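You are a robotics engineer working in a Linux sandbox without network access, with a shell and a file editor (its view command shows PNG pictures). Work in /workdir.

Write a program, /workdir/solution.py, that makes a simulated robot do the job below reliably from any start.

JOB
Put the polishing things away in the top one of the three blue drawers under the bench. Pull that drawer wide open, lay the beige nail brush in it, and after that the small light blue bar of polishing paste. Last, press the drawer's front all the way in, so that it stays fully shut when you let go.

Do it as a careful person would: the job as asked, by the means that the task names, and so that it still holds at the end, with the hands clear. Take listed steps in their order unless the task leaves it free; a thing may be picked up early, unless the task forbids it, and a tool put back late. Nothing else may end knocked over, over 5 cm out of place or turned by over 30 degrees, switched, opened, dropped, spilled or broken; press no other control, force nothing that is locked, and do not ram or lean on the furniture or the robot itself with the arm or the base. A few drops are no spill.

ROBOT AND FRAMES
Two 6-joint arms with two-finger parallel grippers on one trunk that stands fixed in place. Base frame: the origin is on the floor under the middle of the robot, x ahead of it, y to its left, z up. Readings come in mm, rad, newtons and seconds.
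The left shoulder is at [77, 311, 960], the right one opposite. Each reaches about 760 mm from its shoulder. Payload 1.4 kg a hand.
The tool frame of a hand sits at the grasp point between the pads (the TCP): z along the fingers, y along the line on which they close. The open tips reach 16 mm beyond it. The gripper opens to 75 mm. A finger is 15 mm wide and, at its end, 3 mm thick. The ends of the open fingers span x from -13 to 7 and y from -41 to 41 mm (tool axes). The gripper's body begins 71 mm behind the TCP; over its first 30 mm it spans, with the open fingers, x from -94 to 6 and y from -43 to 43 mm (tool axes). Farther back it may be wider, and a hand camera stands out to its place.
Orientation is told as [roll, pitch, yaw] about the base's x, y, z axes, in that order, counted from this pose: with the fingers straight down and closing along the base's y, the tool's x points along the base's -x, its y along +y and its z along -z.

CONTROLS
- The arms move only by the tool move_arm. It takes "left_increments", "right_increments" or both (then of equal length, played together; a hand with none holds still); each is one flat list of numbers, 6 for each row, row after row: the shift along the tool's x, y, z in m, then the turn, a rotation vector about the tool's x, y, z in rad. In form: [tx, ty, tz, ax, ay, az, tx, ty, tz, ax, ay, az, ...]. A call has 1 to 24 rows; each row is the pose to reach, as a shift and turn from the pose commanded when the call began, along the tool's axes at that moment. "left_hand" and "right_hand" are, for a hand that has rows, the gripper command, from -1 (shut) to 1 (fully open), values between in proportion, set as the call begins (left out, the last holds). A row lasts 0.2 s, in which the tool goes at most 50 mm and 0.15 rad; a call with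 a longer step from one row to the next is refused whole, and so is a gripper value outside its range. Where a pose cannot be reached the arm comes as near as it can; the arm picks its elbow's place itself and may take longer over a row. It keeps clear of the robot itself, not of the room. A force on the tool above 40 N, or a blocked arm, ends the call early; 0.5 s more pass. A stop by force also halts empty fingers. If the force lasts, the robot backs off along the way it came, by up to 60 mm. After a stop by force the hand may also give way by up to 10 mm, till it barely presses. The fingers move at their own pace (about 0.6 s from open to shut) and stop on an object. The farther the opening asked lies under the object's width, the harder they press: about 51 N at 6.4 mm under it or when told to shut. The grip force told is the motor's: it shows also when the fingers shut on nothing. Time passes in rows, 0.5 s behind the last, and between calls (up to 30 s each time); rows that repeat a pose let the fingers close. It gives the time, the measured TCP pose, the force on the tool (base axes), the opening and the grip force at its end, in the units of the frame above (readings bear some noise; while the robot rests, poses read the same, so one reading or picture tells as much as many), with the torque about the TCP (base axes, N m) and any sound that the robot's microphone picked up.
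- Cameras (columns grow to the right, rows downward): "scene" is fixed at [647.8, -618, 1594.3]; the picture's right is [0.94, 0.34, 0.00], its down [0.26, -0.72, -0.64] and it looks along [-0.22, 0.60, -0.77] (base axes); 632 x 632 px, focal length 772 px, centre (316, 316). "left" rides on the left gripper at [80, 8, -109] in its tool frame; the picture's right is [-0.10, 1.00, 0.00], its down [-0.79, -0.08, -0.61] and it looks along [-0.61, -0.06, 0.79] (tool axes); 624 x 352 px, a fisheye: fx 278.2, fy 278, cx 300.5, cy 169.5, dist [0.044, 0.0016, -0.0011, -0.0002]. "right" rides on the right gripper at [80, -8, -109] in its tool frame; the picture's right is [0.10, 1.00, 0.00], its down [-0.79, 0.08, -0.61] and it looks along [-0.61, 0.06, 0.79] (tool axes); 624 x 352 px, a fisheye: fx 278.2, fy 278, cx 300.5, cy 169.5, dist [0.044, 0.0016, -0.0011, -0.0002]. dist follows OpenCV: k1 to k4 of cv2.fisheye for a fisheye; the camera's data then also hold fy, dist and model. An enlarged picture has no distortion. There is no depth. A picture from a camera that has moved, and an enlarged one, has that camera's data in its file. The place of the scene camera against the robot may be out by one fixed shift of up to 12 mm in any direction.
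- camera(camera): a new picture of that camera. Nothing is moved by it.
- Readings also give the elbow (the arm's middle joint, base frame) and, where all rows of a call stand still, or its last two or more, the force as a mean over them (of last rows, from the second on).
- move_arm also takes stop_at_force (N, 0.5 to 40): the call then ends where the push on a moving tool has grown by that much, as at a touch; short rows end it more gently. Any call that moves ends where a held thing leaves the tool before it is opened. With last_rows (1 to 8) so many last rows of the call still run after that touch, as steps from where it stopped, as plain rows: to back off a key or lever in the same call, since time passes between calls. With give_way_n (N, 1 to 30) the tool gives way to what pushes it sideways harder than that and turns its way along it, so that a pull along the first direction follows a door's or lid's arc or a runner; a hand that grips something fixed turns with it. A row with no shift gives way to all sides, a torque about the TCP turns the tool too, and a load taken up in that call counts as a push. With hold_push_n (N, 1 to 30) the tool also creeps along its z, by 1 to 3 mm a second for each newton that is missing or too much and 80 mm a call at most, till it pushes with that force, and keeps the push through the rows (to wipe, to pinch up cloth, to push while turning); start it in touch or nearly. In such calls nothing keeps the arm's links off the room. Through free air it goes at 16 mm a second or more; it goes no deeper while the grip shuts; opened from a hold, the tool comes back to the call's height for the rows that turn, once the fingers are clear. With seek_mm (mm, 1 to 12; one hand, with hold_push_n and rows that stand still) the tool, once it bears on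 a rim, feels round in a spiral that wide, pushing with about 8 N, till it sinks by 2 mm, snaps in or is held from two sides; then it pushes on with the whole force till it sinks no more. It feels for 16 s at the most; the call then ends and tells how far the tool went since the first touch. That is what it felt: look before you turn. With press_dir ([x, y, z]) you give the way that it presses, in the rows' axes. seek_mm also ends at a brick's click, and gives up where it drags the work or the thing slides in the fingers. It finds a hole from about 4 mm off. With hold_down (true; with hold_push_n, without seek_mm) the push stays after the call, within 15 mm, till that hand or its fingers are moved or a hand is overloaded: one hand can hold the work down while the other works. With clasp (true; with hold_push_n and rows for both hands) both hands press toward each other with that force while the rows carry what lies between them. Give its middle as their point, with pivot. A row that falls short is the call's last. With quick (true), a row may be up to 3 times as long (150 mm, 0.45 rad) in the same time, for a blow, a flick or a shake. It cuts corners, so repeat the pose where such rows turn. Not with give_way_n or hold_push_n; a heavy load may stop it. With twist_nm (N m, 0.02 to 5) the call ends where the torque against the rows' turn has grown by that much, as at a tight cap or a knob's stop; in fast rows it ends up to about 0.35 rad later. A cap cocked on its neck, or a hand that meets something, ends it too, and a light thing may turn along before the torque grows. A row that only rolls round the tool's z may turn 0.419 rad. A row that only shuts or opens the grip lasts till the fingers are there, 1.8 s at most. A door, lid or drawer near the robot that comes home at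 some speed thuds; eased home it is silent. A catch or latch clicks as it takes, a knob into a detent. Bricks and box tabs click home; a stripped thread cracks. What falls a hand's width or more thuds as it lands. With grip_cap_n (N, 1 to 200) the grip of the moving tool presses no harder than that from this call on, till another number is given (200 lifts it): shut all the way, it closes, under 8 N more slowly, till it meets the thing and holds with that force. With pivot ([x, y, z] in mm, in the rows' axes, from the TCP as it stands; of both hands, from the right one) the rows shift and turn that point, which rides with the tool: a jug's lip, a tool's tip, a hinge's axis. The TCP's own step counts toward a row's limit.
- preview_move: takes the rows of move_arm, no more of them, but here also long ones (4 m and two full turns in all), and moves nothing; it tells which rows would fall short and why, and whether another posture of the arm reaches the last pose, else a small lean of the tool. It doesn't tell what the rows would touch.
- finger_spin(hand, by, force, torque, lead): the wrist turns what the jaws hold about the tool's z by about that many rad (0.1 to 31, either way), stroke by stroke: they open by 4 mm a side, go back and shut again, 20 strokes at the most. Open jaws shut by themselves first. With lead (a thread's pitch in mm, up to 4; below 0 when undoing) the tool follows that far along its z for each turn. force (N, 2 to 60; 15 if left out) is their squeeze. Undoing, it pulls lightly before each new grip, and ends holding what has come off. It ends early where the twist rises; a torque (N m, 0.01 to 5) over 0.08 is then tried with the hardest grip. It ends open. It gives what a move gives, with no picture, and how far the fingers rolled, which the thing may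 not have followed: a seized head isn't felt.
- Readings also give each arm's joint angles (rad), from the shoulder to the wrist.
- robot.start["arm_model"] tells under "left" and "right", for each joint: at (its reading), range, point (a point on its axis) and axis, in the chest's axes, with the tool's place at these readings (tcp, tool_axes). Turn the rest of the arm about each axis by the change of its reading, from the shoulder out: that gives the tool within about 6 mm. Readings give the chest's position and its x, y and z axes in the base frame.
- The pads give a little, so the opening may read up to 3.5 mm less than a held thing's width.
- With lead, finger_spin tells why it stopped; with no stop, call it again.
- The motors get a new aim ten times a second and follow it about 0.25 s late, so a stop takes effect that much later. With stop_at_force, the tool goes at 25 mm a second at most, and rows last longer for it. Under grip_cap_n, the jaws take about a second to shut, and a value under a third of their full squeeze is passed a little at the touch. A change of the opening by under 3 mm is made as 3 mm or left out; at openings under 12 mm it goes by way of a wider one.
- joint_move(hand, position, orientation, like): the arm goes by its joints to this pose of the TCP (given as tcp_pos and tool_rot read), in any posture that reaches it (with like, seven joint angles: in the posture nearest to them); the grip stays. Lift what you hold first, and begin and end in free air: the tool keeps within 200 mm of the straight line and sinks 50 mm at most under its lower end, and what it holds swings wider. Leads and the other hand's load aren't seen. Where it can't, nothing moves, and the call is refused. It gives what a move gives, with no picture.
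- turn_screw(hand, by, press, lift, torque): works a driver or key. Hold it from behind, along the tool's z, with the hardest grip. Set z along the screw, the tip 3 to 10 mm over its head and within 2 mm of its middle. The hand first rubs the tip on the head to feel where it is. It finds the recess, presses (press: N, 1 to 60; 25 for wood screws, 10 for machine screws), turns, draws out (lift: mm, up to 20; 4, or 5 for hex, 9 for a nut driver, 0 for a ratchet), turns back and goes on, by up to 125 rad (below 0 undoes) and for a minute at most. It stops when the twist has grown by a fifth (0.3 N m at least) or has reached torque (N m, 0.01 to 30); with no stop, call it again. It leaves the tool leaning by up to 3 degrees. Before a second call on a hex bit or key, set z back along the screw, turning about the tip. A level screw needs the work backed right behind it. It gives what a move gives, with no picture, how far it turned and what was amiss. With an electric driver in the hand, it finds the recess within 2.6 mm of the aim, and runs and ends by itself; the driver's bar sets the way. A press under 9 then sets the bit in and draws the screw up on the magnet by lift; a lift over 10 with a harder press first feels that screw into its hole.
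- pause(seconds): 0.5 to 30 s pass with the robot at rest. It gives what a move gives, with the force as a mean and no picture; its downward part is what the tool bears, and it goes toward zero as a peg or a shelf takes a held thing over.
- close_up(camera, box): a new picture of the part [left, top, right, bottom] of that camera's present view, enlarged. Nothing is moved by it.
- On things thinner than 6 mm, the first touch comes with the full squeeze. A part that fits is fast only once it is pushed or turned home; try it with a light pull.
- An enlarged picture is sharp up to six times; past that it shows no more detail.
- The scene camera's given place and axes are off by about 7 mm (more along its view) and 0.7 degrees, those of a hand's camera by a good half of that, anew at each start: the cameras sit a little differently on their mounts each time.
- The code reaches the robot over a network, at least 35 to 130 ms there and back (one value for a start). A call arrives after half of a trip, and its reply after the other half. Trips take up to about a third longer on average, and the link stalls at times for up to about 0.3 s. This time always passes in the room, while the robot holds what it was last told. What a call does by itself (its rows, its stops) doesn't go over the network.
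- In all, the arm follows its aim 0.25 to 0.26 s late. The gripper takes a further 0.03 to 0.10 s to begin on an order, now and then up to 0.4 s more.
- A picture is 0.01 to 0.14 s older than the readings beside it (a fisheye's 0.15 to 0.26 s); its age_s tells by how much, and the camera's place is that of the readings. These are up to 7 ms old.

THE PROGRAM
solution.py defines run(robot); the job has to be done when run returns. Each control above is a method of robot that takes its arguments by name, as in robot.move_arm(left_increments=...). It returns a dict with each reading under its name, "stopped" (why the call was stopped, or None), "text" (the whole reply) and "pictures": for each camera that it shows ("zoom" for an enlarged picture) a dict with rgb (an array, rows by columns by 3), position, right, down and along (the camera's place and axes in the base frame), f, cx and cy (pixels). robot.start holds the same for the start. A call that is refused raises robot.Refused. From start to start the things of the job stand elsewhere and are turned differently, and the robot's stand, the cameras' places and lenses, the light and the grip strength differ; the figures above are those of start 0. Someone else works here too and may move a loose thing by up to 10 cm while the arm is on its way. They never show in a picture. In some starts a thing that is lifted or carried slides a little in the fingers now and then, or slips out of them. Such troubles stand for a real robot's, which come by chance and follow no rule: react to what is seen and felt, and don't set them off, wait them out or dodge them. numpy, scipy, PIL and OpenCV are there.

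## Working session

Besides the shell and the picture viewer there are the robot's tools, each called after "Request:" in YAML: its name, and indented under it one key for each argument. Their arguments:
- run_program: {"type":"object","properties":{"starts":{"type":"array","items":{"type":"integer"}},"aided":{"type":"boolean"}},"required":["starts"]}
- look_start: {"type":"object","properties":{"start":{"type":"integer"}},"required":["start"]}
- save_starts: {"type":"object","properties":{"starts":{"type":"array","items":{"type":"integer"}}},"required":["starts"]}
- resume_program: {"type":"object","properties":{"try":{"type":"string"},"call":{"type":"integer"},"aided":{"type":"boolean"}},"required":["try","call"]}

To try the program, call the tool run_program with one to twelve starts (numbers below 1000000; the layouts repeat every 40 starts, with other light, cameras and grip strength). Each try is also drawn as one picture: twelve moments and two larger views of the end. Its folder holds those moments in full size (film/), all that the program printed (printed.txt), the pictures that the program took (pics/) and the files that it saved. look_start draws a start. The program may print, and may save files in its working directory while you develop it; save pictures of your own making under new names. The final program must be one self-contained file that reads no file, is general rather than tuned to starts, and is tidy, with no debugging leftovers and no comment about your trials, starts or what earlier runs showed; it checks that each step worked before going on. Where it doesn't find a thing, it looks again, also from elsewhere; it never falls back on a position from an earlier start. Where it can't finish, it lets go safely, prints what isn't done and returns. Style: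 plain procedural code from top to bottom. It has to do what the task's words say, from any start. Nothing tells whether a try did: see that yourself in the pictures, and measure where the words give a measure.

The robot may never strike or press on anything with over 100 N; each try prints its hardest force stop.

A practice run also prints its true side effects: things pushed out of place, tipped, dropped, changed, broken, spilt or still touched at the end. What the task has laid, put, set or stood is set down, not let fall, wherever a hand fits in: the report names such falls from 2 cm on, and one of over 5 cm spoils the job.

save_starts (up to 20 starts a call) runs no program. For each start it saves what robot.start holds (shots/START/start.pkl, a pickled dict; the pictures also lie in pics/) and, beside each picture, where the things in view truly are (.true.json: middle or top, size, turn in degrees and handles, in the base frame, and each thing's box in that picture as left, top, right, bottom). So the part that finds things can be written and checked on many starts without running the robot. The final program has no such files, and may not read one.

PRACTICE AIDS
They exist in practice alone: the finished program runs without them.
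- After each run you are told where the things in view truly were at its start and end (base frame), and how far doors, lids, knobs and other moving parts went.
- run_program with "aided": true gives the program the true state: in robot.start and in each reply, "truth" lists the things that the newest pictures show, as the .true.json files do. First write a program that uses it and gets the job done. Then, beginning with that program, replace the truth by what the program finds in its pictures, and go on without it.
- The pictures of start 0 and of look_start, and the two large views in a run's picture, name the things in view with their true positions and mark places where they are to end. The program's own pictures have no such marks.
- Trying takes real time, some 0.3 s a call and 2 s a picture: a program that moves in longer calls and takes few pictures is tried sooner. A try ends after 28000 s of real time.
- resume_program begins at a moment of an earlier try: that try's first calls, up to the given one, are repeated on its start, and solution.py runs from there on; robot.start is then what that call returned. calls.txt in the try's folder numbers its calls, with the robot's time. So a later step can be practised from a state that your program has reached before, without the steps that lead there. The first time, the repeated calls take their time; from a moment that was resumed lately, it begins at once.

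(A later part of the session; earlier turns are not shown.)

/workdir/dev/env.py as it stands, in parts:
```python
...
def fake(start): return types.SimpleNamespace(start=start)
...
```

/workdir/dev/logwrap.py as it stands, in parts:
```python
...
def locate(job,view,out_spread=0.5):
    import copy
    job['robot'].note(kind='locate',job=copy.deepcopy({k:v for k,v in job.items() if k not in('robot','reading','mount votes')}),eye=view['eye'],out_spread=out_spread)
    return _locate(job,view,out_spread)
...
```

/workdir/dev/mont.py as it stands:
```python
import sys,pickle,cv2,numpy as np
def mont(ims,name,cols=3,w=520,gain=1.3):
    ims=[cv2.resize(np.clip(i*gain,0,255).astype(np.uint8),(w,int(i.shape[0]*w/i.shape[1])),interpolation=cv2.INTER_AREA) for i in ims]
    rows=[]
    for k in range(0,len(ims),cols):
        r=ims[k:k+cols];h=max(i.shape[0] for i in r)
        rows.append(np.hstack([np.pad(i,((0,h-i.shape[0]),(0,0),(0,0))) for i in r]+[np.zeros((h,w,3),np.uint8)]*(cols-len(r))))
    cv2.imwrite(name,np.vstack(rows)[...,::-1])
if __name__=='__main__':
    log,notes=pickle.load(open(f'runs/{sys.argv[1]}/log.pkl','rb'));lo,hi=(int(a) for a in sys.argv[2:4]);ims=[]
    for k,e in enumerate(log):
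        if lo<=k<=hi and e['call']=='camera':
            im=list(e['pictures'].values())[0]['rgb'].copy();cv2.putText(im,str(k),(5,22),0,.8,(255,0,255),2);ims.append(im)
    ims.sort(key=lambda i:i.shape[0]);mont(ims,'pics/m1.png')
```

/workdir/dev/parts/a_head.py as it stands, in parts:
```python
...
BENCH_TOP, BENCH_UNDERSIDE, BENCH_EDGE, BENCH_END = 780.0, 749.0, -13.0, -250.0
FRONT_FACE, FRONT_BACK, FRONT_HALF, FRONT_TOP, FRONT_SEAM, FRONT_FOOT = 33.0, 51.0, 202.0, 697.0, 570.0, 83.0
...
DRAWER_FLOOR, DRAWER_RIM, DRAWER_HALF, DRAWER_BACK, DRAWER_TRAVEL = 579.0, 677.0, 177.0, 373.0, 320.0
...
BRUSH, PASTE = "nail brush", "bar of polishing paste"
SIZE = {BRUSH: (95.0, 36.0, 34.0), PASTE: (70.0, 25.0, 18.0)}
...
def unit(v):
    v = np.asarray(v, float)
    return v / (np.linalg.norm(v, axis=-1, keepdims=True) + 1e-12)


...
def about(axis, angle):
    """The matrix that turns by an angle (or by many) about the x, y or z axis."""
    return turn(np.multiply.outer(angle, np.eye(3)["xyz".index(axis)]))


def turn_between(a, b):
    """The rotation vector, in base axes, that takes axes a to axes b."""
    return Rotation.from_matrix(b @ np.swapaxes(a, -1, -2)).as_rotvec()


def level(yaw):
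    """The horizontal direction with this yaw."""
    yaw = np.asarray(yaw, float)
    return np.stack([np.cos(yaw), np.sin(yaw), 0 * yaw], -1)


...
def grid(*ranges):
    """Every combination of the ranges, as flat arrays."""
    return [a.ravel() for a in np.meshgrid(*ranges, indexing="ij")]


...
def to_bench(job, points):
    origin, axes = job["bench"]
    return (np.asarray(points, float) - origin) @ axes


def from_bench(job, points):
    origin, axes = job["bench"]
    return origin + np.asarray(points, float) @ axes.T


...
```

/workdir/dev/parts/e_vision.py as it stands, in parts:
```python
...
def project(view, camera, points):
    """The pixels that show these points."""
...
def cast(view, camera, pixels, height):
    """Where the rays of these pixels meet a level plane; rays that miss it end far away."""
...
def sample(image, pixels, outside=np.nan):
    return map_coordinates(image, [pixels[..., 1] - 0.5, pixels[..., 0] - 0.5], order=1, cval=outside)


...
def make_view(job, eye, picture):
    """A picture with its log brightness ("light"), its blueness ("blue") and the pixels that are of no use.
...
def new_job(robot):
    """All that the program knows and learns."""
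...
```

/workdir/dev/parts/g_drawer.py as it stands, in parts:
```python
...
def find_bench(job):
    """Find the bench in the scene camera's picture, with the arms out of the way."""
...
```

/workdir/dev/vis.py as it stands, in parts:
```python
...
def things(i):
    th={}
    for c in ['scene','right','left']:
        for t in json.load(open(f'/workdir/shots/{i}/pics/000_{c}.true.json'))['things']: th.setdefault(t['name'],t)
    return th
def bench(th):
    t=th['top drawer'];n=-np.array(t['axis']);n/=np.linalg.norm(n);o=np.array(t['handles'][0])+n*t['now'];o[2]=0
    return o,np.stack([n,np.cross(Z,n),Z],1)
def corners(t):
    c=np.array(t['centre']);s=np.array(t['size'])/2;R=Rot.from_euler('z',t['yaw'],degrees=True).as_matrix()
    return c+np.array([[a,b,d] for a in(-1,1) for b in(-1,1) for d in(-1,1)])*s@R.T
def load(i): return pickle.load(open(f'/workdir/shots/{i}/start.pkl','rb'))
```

View /workdir/pics/m1.png

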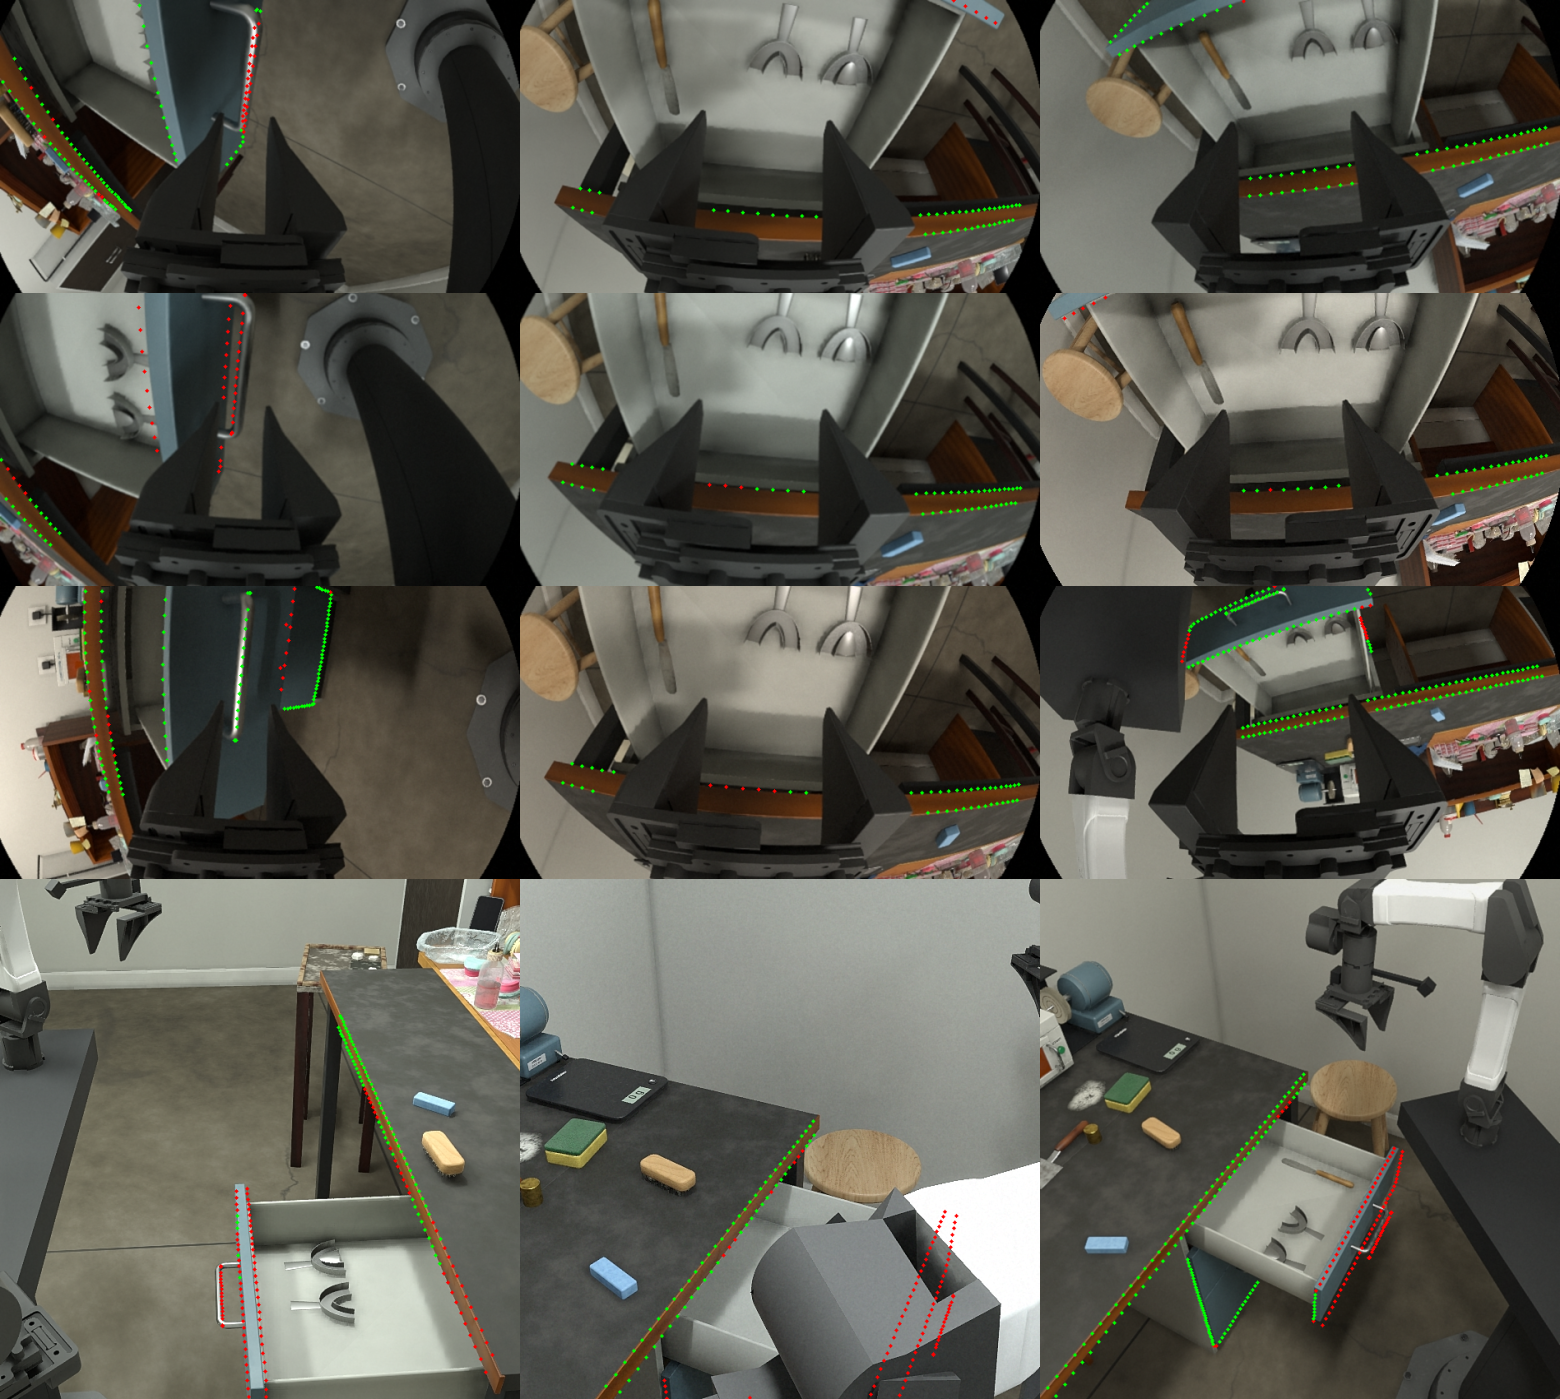

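```bash
cd /workdir; cat > dev/t12.py <<'EOF'
from env import *
rows={BRUSH:[],PASTE:[]};crops=[]
NAME={BRUSH:'nail brush',PASTE:'polishing paste bar'}
def stats(v,t,name,tag):
    c=vis.corners(t);c[::2,2]=c[1::2,2]-(14 if name==BRUSH else 18);c=c.mean(0)+(c-c.mean(0))*[.8,.8,.8]
    P=project(v,v['camera'],c)
    if P.min()<0 or (P.max(0)>v['rgb'].shape[1::-1]).any(): return
    m=np.zeros(v['light'].shape,np.uint8);cv2.fillConvexPoly(m,cv2.convexHull(P.astype(np.int32)),1)
    if (m&v['hidden']).any(): return
    ring=cv2.dilate(m,np.ones((41,41),np.uint8))-cv2.dilate(m,np.ones((21,21),np.uint8));m=m>0;ring=ring>0
    rows[name].append([*np.percentile(v['blue'][m],[10,50,90]),*np.percentile(v['green'][m],[10,50,90]),*(np.percentile(v['light'][m],[10,50,90])-np.median(v['light'][ring])),np.median(v['blue'][ring]),np.median(v['light'][ring]),v['eye']=='scene'])
    if v['eye']!='scene':
        x,y=P.mean(0).astype(int);im=np.pad(v['rgb'],((100,100),(100,100),(0,0)))[y+40:y+160,x+10:x+190];im=cv2.resize(im,None,fx=4,fy=4,interpolation=cv2.INTER_CUBIC)
        for p in project(v,v['camera'],vis.corners(t)): cv2.circle(im,tuple(((p-[x-90,y-60])*4).astype(int).tolist()),4,(255,0,0),-1)
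        crops.append((np.ptp(P[:,0])*(1.6 if name==PASTE else 1),im))
def shift_truth(job,th,t):
    o,B=vis.bench(th);t=dict(t);t['centre']=from_bench(job,(np.array(t['centre'])-o)@B);t['yaw']+=np.degrees(turn_between(B,job['bench'][1])[2]);return t
for i in sorted(int(d) for d in os.listdir('shots')):
    s=vis.load(i);r=fake(s);r.camera=lambda camera:s;job=new_job(r);v=find_bench(job);th=vis.things(i)
    o,B=vis.bench(th);print(i,(job['bench'][0]-o)@B,v['position'],[n for n in NAME.values() if n not in th])
    for n in NAME:
        if NAME[n] in th: stats(v,shift_truth(job,th,th[NAME[n]]),n,i)
for st in (1,9,16):
    log,notes=pickle.load(open(f'runs/006_start{st}/log.pkl','rb'));th={t['name']:t for t in log[0]['truth']}
    r=fake(log[0]);r.camera=lambda camera:log[1];job=new_job(r);find_bench(job)
    for k,e in enumerate(log):
        if 'left_tcp_pos' in e: job['reading']=e
        if e['call']!='camera' or k<2: continue
        h=e['args']['camera'];job['out']=316. if 24<k<46 else 0.
        v=locate(job,make_view(job,h,e['pictures'][h]),20. if job['out'] else .5)
        if 24<k<46 and h=='scene': print([t['now'] for t in e['truth'] if t['name']=='top drawer'])
        if h!='scene' and k>30:
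            for n in NAME: stats(v,shift_truth(job,th,th[NAME[n]]),n,st)
np.set_printoptions(precision=2)
for n in rows:
    a=np.array(rows[n])
    for sc in(1,0): print(n,sc,(a[:,-1]==sc).sum());print(np.percentile(a[a[:,-1]==sc],[0,10,50,90,100],axis=0))
crops.sort(key=lambda c:-c[0]);mont([c[1] for c in crops[:12]],'pics/m1.png',gain=1.2)
EOF
python3 dev/t12.py | sed 's/np.float64//g;s/np.int64//g' | awk '/^bench/{printf "%s %s %s %s ", $3,$4,$5,$NF; next}1'
```

```text
(226), 262, (27), True 0 [-0.8  1.4  0. ] [ 647.8 -618.  1594.3] []
(173), 202, (24), True 1 [8.8 3.2 0. ] [ 389.2 -788.3 1406.5] []
(118), 191, (24), True 2 [ 9.4 20.2  0. ] [ 242.6 -800.2 1365.3] []
(238), 277, (29), True 3 [ 4.  14.2  0. ] [ 661.5 -917.5 1801.6] []
(204), 237, (54), True 4 [-4.5  6.4  0. ] [ 365.5 -812.6 1366. ] []
(82), 231, (0), False 5 [-3.4  5.4  0. ] [ 516.3 -689.8 1573.3] []
(250), 289, (67), True 6 [-30.7  -9.2   0. ] [  106.2 -1056.8  1529.5] []
(116), 201, (11), True 7 [ 3.5 -4.8  0. ] [ 447.5 -747.4 1443. ] []
(231), 287, (33), True 8 [-5.5  1.3  0. ] [ 499.5 -892.3 1838.6] []
(122), 179, (18), True 9 [-7.7 11.7  0. ] [ 200.3  664.3 1446.2] []
(172), 202, (25), True 10 [-1.5 21.6  0. ] [ 177.5 -758.8 1355.7] []
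(142), 238, (13), True 11 [-11.6  -8.6   0. ] [ 420.  -659.4 1577. ] []
(163), 216, (26), True 12 [-8.  17.1 -0. ] [ 145.9 -699.2 1431. ] []
(119), 227, (13), True 13 [-4.1 -8.4  0. ] [ 340.5  772.6 1382. ] []
(195), 250, (35), True 14 [ 2.7 21.8  0. ] [ 619.6 -757.7 1459.7] []
(88), 230, (0), False 15 [ -4.8 -24.4   0. ] [ 433.1 -722.9 1556.1] []
(231), 263, (26), True 16 [-18.9   7.9   0. ] [ 586.4  255.6 1575.4] []
(179), 259, (34), True 17 [9.5 1.6 0. ] [ 540.7 -660.5 1515.2] []
(214), 259, (21), True 18 [-4.9 10.3  0. ] [ 281.7 -620.3 1592.2] []
(146), 226, (19), True 19 [ 4.6 -8.9  0. ] [ 322.9  961.3 1688.9] []
(184), 224, (28), True 40 [-11.5  18.7   0. ] [ 728.1 -766.4 1381.4] []
(150), 192, (29), True 41 [-0.1 13.5  0. ] [ 108.8 -634.4 1427. ] []
(143), 191, (23), True 42 [-11.   14.8   0. ] [ 327.4  787.6 1371.3] []
(155), 223, (19), True 43 [-2.4 11.5  0. ] [ 737.9 -571.3 1617.5] []
(176), 258, (26), True 44 [-22.4  -8.7   0. ] [ 358.9 -723.7 1477.3] []
(148), 214, (27), True 45 [0.6 6.8 0. ] [ 185.1 -766.4 1351.2] []
(206), 268, (29), True 46 [-0.2 -0.7  0. ] [ 453.4 -591.8 1624. ] []
(155), 220, (20), True 47 [-8.2  6.3  0. ] [ 348.   817.  1414.2] []
(175), 215, (53), True 48 [-10.6   4.8   0. ] [ 467.8 -824.1 1355.4] []
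(174), 222, (23), True 49 [-3.1 12.4  0. ] [ 137.1  980.3 1604.2] []
(91), 211, (0), True 50 [-1.6 22.3  0. ] [ 528.3  592.3 1598.1] []
(116), 261, (8), True 51 [10.4 35.1  0. ] [ 387.1 -597.  1622.9] []
(163), 249, (48), True 52 [-22.1  31.7  -0. ] [ -41.8  579.6 1373.6] []
(111), 212, (13), True 53 [ 7.3 18.3  0. ] [ 376.6  785.  1368.6] []
(250), 284, (27), True 54 [-10.8  14.3   0. ] [ 563.5 -567.3 1656.5] []
(187), 251, (63), True 55 [15.  -9.9  0. ] [ -37.3 -666.6 1382. ] []
(238), 271, (26), True 56 [-31.2  19.5   0. ] [ 600.5  463.1 1860.1] []
(207), 275, (28), True 57 [ -7.  -15.4   0. ] [ 475.3 -556.5 1612.8] []
(207), 280, (21), True 58 [-14.1 -14.2   0. ] [ 144.6 -757.8 1898. ] []
(92), 215, (2), True 59 [ 8.8 -5.7  0. ] [ 492.5 -778.8 1489.1] []
(171), 202, (24), True [316.2]
[316.2]
(127), 178, (21), True [318.5]
[318.5]
(230), 263, (26), True [320.0]
[320.0]
nail brush 1 40
[[-0.46 -0.36 -0.34 -0.02 -0.01  0.03 -1.22 -0.13  0.52 -0.04  4.02  1.  ]
 [-0.45 -0.35 -0.33  0.02  0.03  0.05 -0.15  0.68  0.73 -0.03  4.15  1.  ]
 [-0.41 -0.31 -0.28  0.04  0.05  0.07  0.31  0.78  0.83 -0.01  4.5   1.  ]
 [-0.32 -0.15 -0.1   0.05  0.07  0.08  0.66  0.93  0.97  0.    4.67  1.  ]
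 [-0.12 -0.01  0.01  0.06  0.08  0.09  0.86  0.96  1.    0.01  4.73  1.  ]]
nail brush 0 12
[[-0.95 -0.88 -0.43 -0.08 -0.05  0.03 -1.43 -0.69  0.12 -0.8   3.95  0.  ]
 [-0.54 -0.46 -0.33  0.01  0.03  0.06 -0.18  0.02  0.7  -0.42  4.02  0.  ]
 [-0.42 -0.33 -0.29  0.02  0.05  0.07  0.07  0.61  0.92  0.01  4.12  0.  ]
 [-0.37 -0.29 -0.16  0.04  0.07  0.16  0.46  0.89  0.98  0.04  4.21  0.  ]
 [-0.36 -0.27 -0.12  0.05  0.07  0.25  0.55  0.93  1.    0.04  4.23  0.  ]]
bar of polishing paste 1 40
[[-0.01  0.02  0.2  -0.03 -0.01  0.02 -0.69 -0.26  0.03 -0.03  4.19  1.  ]
 [ 0.    0.21  0.37 -0.02 -0.01  0.02 -0.39 -0.17  0.69 -0.02  4.24  1.  ]
 [ 0.21  0.31  0.41 -0.    0.02  0.04 -0.12  0.56  0.81 -0.    4.58  1.  ]
 [ 0.31  0.34  0.44  0.01  0.03  0.05  0.38  0.88  0.95  0.01  4.74  1.  ]
 [ 0.33  0.36  0.46  0.02  0.04  0.08  0.76  0.94  1.    0.02  4.81  1.  ]]
bar of polishing paste 0 14
[[ 0.03  0.33  0.41 -0.03 -0.02  0.01 -0.54 -0.21  0.41 -0.04  4.07  0.  ]
 [ 0.04  0.37  0.44 -0.02 -0.    0.02 -0.42 -0.18  0.61 -0.03  4.17  0.  ]
 [ 0.15  0.42  0.47 -0.01  0.01  0.02 -0.09  0.33  0.86  0.03  4.3   0.  ]
 [ 0.36  0.44  0.49 -0.    0.02  0.04  0.17  0.75  0.96  0.05  4.37  0.  ]
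 [ 0.37  0.46  0.49  0.01  0.03  0.04  0.57  0.84  1.    0.06  4.45  0.  ]]
```

View /workdir/pics/m1.png

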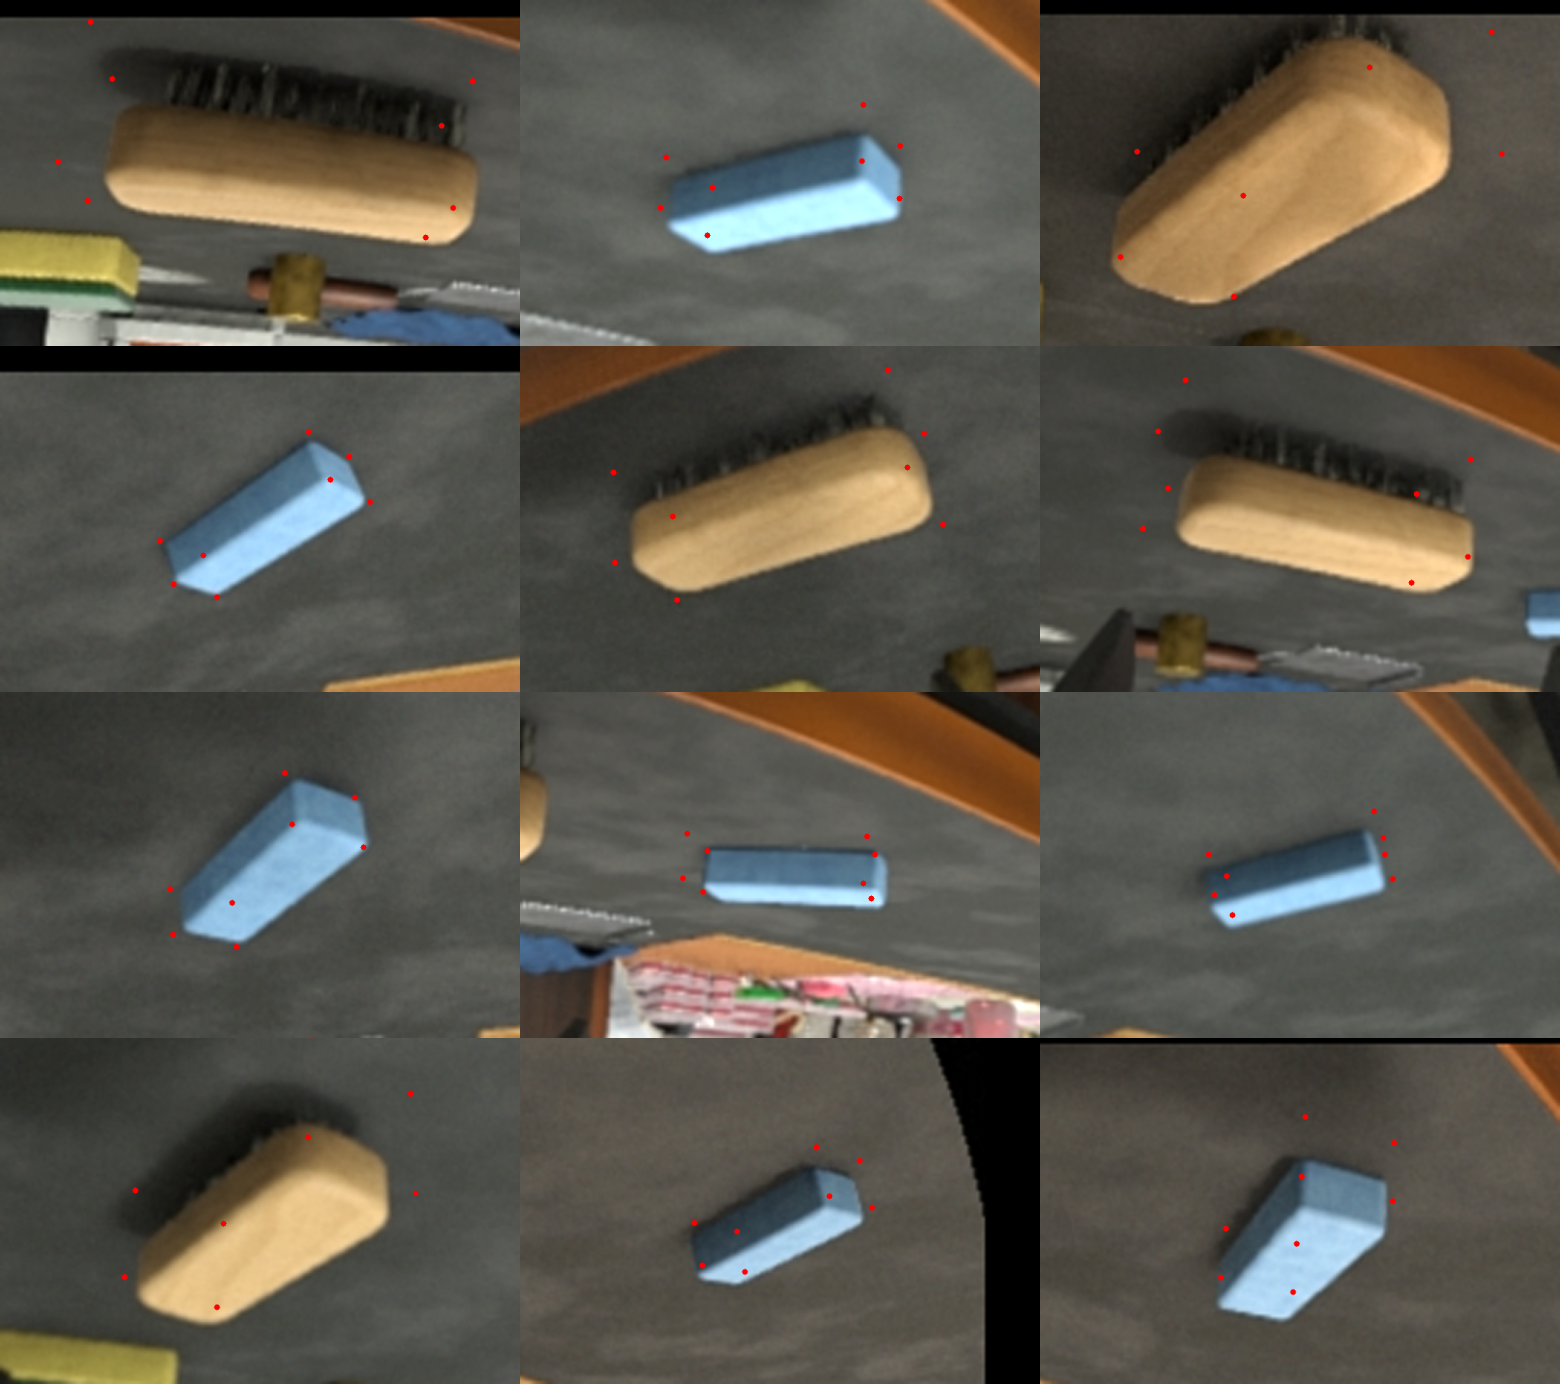

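```bash
cd /workdir; cat > dev/parts/f_things.py <<'EOF'


# ------------------------------------------------------- seeing the things

def coloured_part(name):
    """Points that span the coloured part of a thing, about the middle of its foot: the bar, or the brush's back."""
    length, width, height = SIZE[name]
    radius, rounding, foot = (11.0, 4.0, 16.0) if name == BRUSH else (2.0, 1.5, 0.0)
    corner = level(np.radians([0, 45, 90]))
    rings = [[length / 2 - radius, width / 2 - radius, z] + (radius - inset) * corner
             for z, inset in ((foot, rounding / 2), (height - rounding, 0.0), (height, rounding))]
    return np.vstack([np.vstack(rings) * [a, b, 1] for a in (-1, 1) for b in (-1, 1)])


def likeness(view, name):
    """For each pixel, from 0 to 1, how well its colour fits the thing."""
    def above(image, value, softness=0.08):
        return np.clip((image - value) / softness + 0.5, 0, 1)

    bright = above(view["light"], np.median(view["light"][view["hidden"] == 0]) - 1.0, 0.3)
    if name == BRUSH:
        return above(-view["blue"], 0.17) * above(view["blue"], -0.66) * above(-view["green"], -0.15) * bright
    return above(view["blue"], 0.2) * above(-view["blue"], -0.66) * bright


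def outline_match(view, like, name, guesses, margin):
    """How well each guess (x, y, z, yaw) has the thing's colour just inside its outline and not just outside."""
    points = guesses[:, None, :3] + coloured_part(name) @ np.swapaxes(about("z", guesses[:, 3]), 1, 2)
    pixels = project(view, view["camera"], points)
    outward = level(np.linspace(0, 2 * np.pi, 20, endpoint=False))[:, :2]
    corners = np.take_along_axis(pixels, np.argmax(pixels @ outward.T, 1)[..., None], 1)
    sides = np.roll(corners, -1, 1) - corners
    edge = corners + np.array([0.17, 0.5, 0.83])[:, None, None, None] * sides
    weight = np.linalg.norm(sides, axis=-1)
    across = unit(sides[..., ::-1] * [1, -1]) * np.maximum(margin * weight.sum(1) / 240, 0.8)[:, None, None]
    seen = sample(view["hidden"], edge, 1) == 0
    core = (edge + corners.mean(1, keepdims=True)) / 2
    inside = 0.7 * sample(like, edge - across, 0) + 0.3 * sample(like, core, 0)
    match = (weight * seen * (inside - sample(like, edge + across, 0))).sum((0, 2))
    return match / ((weight * np.where(seen, 1, 0.4)).sum((0, 2)) + 1e-9)


def find_thing(job, view, name, floor):
    """Where the view shows a thing lying on the bench's top or the drawer's floor: (x, y, z, yaw), or None."""
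    like = (likeness(view, name) * (view["hidden"] == 0)).astype(np.float32)
    pixels = np.argwhere(cv2.erode(like, np.ones((5, 5), np.uint8)) > 0.5)[:, ::-1] + 0.5
    places = cast(view, view["camera"], pixels, floor + SIZE[name][2] - 9)
    if floor == BENCH_TOP:
        low, high = (BENCH_EDGE - 10, BENCH_END), (400, 700)
    else:
        low, high = (FRONT_BACK - job["out"], -DRAWER_HALF), (DRAWER_BACK - job["out"], DRAWER_HALF)
    on_floor = ((to_bench(job, places)[:, :2] > low) & (to_bench(job, places)[:, :2] < high)).all(1)
    places = np.unique(np.round(places[on_floor, :2] / 7), axis=0) * 7
    if not len(places):
        return None
    chance = np.random.default_rng(0)
    which, yaws = grid(chance.permutation(len(places))[:900], np.radians(np.arange(0, 180, 20)))
    guesses = np.c_[places[which], 0 * yaws + floor, yaws]
    rough = outline_match(view, like, name, guesses, 6.0)
    sight = unit(np.c_[places, np.full(len(places), floor)] - view["camera"][0])[which]
    found = []
    for _ in range(3):
        first = np.argmax(rough)
        best = guesses[first]
        rough[np.linalg.norm(guesses[:, :2] - best[:2], axis=1) < 40] = -1
        for size in (6.0, 4.0, 3.0, 2.0, 1.3, 0.8, 0.5):
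            steps = chance.normal(0, size, (250, 5))
            tries = best + np.c_[steps[:, :3] * [0.6, 0.6, 0.3] + steps[:, 4:] * sight[first], 0.025 * steps[:, 3]]
            scores = outline_match(view, like, name, tries, size) - 0.0015 * (tries[:, 2] - floor) ** 2
            best = tries[np.argsort(scores)[-12:]].mean(0)
        found.append((outline_match(view, like, name, best[None], 2.0)[0], best))
    score, best = max(found, key=lambda pair: pair[0])
    view["dbg2"] = sorted([round(f[0], 2) for f in found])[::-1], best
    return best if score > 0.6 else None
EOF
cat >> dev/env.py <<'EOF'
NAME={BRUSH:'nail brush',PASTE:'polishing paste bar'}
def thing_error(job,th,name,p):
    o,B=vis.bench(th);t=th[NAME[name]];c=from_bench(job,(np.array(t['centre'])-o)@B)-[0,0,SIZE[name][2]/2]
    yaw=np.radians(t['yaw'])+turn_between(B,job['bench'][1])[2]
    return np.r_[(p[:3]-c)@job['bench'][1],(np.degrees(p[3]-yaw)+90)%180-90]
def draw_thing(im,v,name,p):
    P=project(v,v['camera'],p[:3]+coloured_part(name)@about('z',p[3]).T);cv2.polylines(im,[cv2.convexHull((P*8-4).astype(np.int32))],True,(255,0,0),1,cv2.LINE_AA,3);return P.mean(0)
EOF
cat > dev/t13.py <<'EOF'
from env import *
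import io,contextlib
res=[]
def test(job,v,th,tag):
    for n in NAME:
        t=time.time();v['dbg2']=None;p=find_thing(job,v,n,BENCH_TOP)
        if v['dbg2'] is None: print(tag,n[:4],'no seeds');continue
        e=thing_error(job,th,n,v['dbg2'][1]);sc=v['dbg2'][0]
        im=v['rgb'].copy();x,y=draw_thing(im,v,n,v['dbg2'][1]).astype(int);im=np.pad(im,((100,100),(100,100),(0,0)))[y+40:y+160,x+10:x+190]
        im=cv2.resize(im,None,fx=2,fy=2);cv2.putText(im,f'{tag} {sc[0]}',(3,18),0,.6,(255,0,255),2)
        res.append((v['eye']=='scene',n,sc,e,im,tag,time.time()-t))
for i in sorted(int(d) for d in os.listdir('shots')):
    s=vis.load(i);r=fake(s);r.camera=lambda camera:s;job=new_job(r)
    with contextlib.redirect_stdout(io.StringIO()): v=find_bench(job)
    test(job,v,vis.things(i),str(i))
for st in (1,9,16):
    log,notes=pickle.load(open(f'runs/006_start{st}/log.pkl','rb'));th={t['name']:t for t in log[0]['truth']}
    r=fake(log[0]);r.camera=lambda camera:log[1];job=new_job(r);find_bench(job)
    for k,e in enumerate(log):
        if 'left_tcp_pos' in e: job['reading']=e
        if e['call']!='camera' or k<2: continue
        h=e['args']['camera'];job['out']=318. if 24<k<46 else 0.
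        v=locate(job,make_view(job,h,e['pictures'][h]),20. if job['out'] else .5)
        if h!='scene' and 30<k<44: test(job,v,th,f'{st}/{k}')
for r in res:
    if not r[0] or r[2][0]<.8 or np.abs(r[3]).max()>12 or r[2][1]>.5: print(r[5],r[1][:4],[float(a) for a in r[2]],r[3])
print('scene rms',np.sqrt(np.mean([r[3]**2 for r in res if r[0]],0)),'time',np.mean([r[6] for r in res]))
res.sort(key=lambda r:r[2][0]);mont([r[4] for r in res if r[0]][:8]+[r[4] for r in res if not r[0] and r[2][0]>.3][:16],'pics/m1.png',cols=4,w=360,gain=1.)
EOF
python3 dev/t13.py
```

```text
bench (np.float64(0.5795295574333299), np.int64(171), 202, np.int64(24), np.int64(30), np.float64(0.36251562972358375)) True
1/31 bar  no seeds
bench (np.float64(0.9880015332548876), np.int64(127), 178, np.int64(21), np.int64(35), np.float64(0.38369494711740915)) True
9/31 bar  no seeds
9/40 bar  no seeds
bench (np.float64(2.6656486164112425), np.int64(230), 263, np.int64(26), np.int64(34), np.float64(0.42166250546402945)) True
0 nail [0.64, 0.43, 0.39] [ 0.4 -3.   1.9 -1.7]
0 bar  [0.62, 0.36, 0.35] [3.6 4.8 0.4 4.2]
1 nail [0.51, 0.44, 0.44] [1.1 1.6 0.4 3.4]
1 bar  [0.82, 0.53, 0.53] [ 6.4 14.9  0.4  0.5]
2 nail [0.49, 0.42, 0.37] [1.5 2.5 0.3 3.3]
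2 bar  [0.63, 0.34, 0.29] [ 3.5 12.4  0.9  2.6]
3 nail [0.5, 0.43, 0.38] [10.2  1.9  1.6  3.2]
3 bar  [0.58, 0.55, 0.26] [ 3.3  3.1  0.7 -1.1]
4 nail [0.43, 0.42, 0.38] [-10.9  -6.9  -0.4 -18.7]
4 bar  [0.39, 0.25, 0.21] [310.6  49.5  -0.2  46.8]
5 nail [0.48, 0.34, 0.34] [-3.8 -1.9  0.3  0.7]
5 bar  [0.85, 0.57, 0.44] [-0.5  3.6  1.2 -0.6]
6 nail [0.5, 0.38, 0.37] [-3.5 -3.2  0.1 -4.7]
6 bar  [0.69, 0.4, 0.35] [-0.7 -0.1  1.7 -2.2]
7 nail [0.59, 0.41, 0.41] [ 2.  17.8  2.8 -2.4]
7 bar  [0.68, 0.32, 0.24] [ 1.3 14.3  1.4  1.6]
8 nail [0.65, 0.44, 0.33] [-1.1 -3.9  1.4 -0.4]
8 bar  [0.62, 0.44, 0.42] [ 4.4 -0.8  0.3  2.3]
9 nail [0.56, 0.34, 0.33] [ 1.1 -5.1  2.2  2.1]
10 nail [0.69, 0.47, 0.43] [ 1.5 -0.6  0.8  1.4]
11 nail [0.6, 0.49, 0.4] [-1.  -1.3  1.1 -1.9]
11 bar  [0.6, 0.39, 0.39] [1.5 1.2 0.4 1.7]
12 nail [0.6, 0.47, 0.44] [ 1.  -0.6  1.  -1.6]
12 bar  [0.7, 0.69, 0.49] [4.9 8.1 0.8 0.6]
13 nail [0.47, 0.35, 0.34] [7.6 1.6 1.6 0.7]
13 bar  [0.77, 0.38, 0.27] [ 1.4  4.5  2.6 -1.9]
14 nail [0.46, 0.45, 0.39] [117.4 502.7  -1.1  48.2]
14 bar  [0.74, 0.37, 0.32] [4.  6.5 0.3 1.6]
15 nail [0.87, 0.43, 0.41] [ 8.4 19.3  1.1  0.5]
15 bar  [0.81, 0.81, 0.81] [ 9.2 23.3 -1.4 -1. ]
16 nail [0.54, 0.42, 0.3] [-8.5  1.7  0.7  1.8]
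16 bar  [0.98, 0.41, 0.2] [ -0.2 -14.9  -0.3   0.2]
17 nail [0.51, 0.51, 0.5] [197.1 127.7  -0.4 -16.2]
17 bar  [0.63, 0.38, 0.31] [ 4.3  2.1  1.7 -3.1]
18 nail [0.5, 0.44, 0.43] [ 1.9 -1.4  0.4  5.1]
18 bar  [0.73, 0.42, 0.24] [ 2.   7.3  0.4 -0.4]
19 nail [0.53, 0.28, 0.26] [-1.3  6.6 -0.8 -2.4]
40 nail [0.52, 0.46, 0.4] [ 1.1 -0.6  0.1 -2.7]
40 bar  [0.35, 0.21, 0.17] [ -6.5 -11.6   1.    1.7]
41 nail [0.56, 0.43, 0.42] [3.4 5.  2.  4.6]
41 bar  [0.77, 0.27, 0.26] [ 4.7  3.3  0.9 -3.2]
42 nail [0.55, 0.24, 0.19] [-2.   2.3  0.4 -1.9]
43 nail [0.5, 0.45, 0.39] [272.7 303.6   0.3  46.1]
43 bar  [0.78, 0.32, 0.25] [ 3.7  2.8  0.1 -1.5]
44 nail [0.56, 0.42, 0.38] [-0.5 -0.7  1.2 -1. ]
44 bar  [0.3, 0.25, 0.22] [308.4  42.    0.5 -81. ]
45 nail [0.49, 0.46, 0.42] [ 0.9 -0.6  0.2  5.5]
45 bar  [0.9, 0.53, 0.39] [ 3.5  6.3  1.3 -0.6]
46 nail [0.57, 0.54, 0.54] [144.8 341.6   1.1 -49.7]
46 bar  [0.77, 0.57, 0.38] [ 0.8 -0.9  1.  -2.9]
47 nail [0.52, 0.34, 0.28] [ 1.8 -1.1  1.1  6.9]
48 nail [0.44, 0.43, 0.35] [240.7 466.8  -1.3 -58.2]
48 bar  [0.35, 0.25, 0.2] [-6.6  4.9 -0.5 28.1]
49 nail [0.54, 0.34, 0.33] [ 0.7 -2.7  2.3  4.1]
50 nail [0.52, 0.41, 0.3] [ 2.3  1.3  2.2 -0.2]
50 bar  [0.69, 0.37, 0.14] [ 1.6 -1.2  0.4  0.6]
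51 nail [0.76, 0.57, 0.34] [  0.4 -40.1   0.9  -0. ]
51 bar  [0.8, 0.62, 0.6] [  3.  -35.5   1.3  -1.2]
52 nail [0.53, 0.45, 0.32] [ 0.6 -5.9  2.2 -0.4]
53 nail [0.54, 0.35, 0.29] [-3.  -1.3  2.7 -0.5]
54 nail [0.58, 0.43, 0.31] [-0.7 -2.2  1.2  1.7]
55 nail [0.48, 0.45, 0.44] [ 2.3  0.2  0.4 -4.5]
56 nail [0.53, 0.52, 0.36] [154.  309.2   0.7  11.6]
56 bar  [0.94, 0.42, 0.38] [ -0.1 -16.2  -0.8   0.6]
57 nail [0.66, 0.46, 0.42] [-0.2  2.3  0.3 -0.6]
57 bar  [0.66, 0.56, 0.43] [ 5.6 -0.  -0.1  1.8]
58 nail [0.5, 0.44, 0.41] [ 3.1 -0.4  1.   1.5]
58 bar  [0.76, 0.5, 0.43] [2.3 1.5 0.4 0.7]
59 nail [0.5, 0.4, 0.39] [ 3.2 10.6  0.7  0.1]
59 bar  [0.65, 0.36, 0.34] [ 2.4 18.4  0.1 -3.2]
1/31 nail [0.6, 0.38, 0.3] [342.9 571.4   3.2 -78.2]
1/33 nail [0.65, 0.43, 0.43] [-5.7  5.1  6.3 -0.9]
1/33 bar  [0.91, 0.55, 0.39] [-2.   7.4  5.5 -1.1]
1/35 nail [0.96, 0.62, 0.5] [-3.5  8.   3.5  1.3]
1/35 bar  [0.97, 0.5, 0.49] [-2.9  5.9  4.1  2.6]
1/38 nail [0.47, 0.36, 0.36] [268.2 235.3  -0.4 -80.4]
1/38 bar  [0.88, 0.49, 0.44] [ 1.3 -0.7  3.4 -2.9]
1/40 nail [0.74, 0.46, 0.39] [-8.   2.5  3.7 -0.2]
1/40 bar  [1.0, 0.53, 0.43] [-2.3 -0.8  2.5  0.1]
1/42 nail [0.74, 0.45, 0.43] [-9.  11.   4.8  1.3]
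1/42 bar  [1.0, 0.47, 0.45] [-3.3  2.9  2.7 -0.3]
9/31 nail [0.39, 0.36, 0.32] [118.1 572.1  -0.7  57.5]
9/33 nail [0.61, 0.43, 0.39] [ 1.4 -0.9  7.3  0.1]
9/33 bar  [0.85, 0.46, 0.35] [2.4 0.6 5.4 2.6]
9/35 nail [0.57, 0.41, 0.38] [17.5  0.8  2.3 -0.9]
9/35 bar  [0.99, 0.36, 0.26] [-1.1  1.   7.6 -0.9]
9/38 nail [0.61, 0.57, 0.41] [ 38.5 312.9   2.4  89.5]
9/38 bar  [0.71, 0.65, 0.46] [15.1  9.6 -0.9 12.5]
9/40 nail [0.56, 0.42, 0.29] [4.1 0.9 5.  2.5]
9/42 nail [0.58, 0.42, 0.39] [-1.7  6.6  6.3  1.6]
9/42 bar  [0.94, 0.37, 0.28] [-0.1  2.7  6.4 -1.4]
16/31 nail [0.37, 0.29, 0.24] [ 50.3 452.4  -0.2  86.5]
16/31 bar  [0.9, 0.42, 0.38] [ 5.3 -9.   0.3 -0.8]
16/33 nail [0.91, 0.42, 0.4] [-3.4 -9.1  9.6 -0.9]
16/33 bar  [0.77, 0.38, 0.37] [ 3.1  0.8  4.7 -5.3]
16/35 nail [0.47, 0.46, 0.41] [134.6 368.2   0.7 -79.5]
16/35 bar  [0.56, 0.42, 0.36] [ 4.5  4.4  6.6 -4. ]
16/38 nail [0.43, 0.43, 0.37] [ 81.7 411.3   0.2 -69.4]
16/38 bar  [0.79, 0.34, 0.32] [ 1.8 -4.7  2.6  1.6]
16/40 nail [0.75, 0.56, 0.5] [-10.3  10.8   1.6   0.9]
16/40 bar  [0.85, 0.45, 0.37] [-1.4  3.4  2.2  1.1]
16/42 nail [0.8, 0.68, 0.64] [-19.1 337.9   2.  -82.1]
16/42 bar  [0.89, 0.79, 0.74] [-2.1 14.4  1.5  1.9]
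scene rms [ 72.6 100.1   1.1  16.2] time 0.08919521348666301
```

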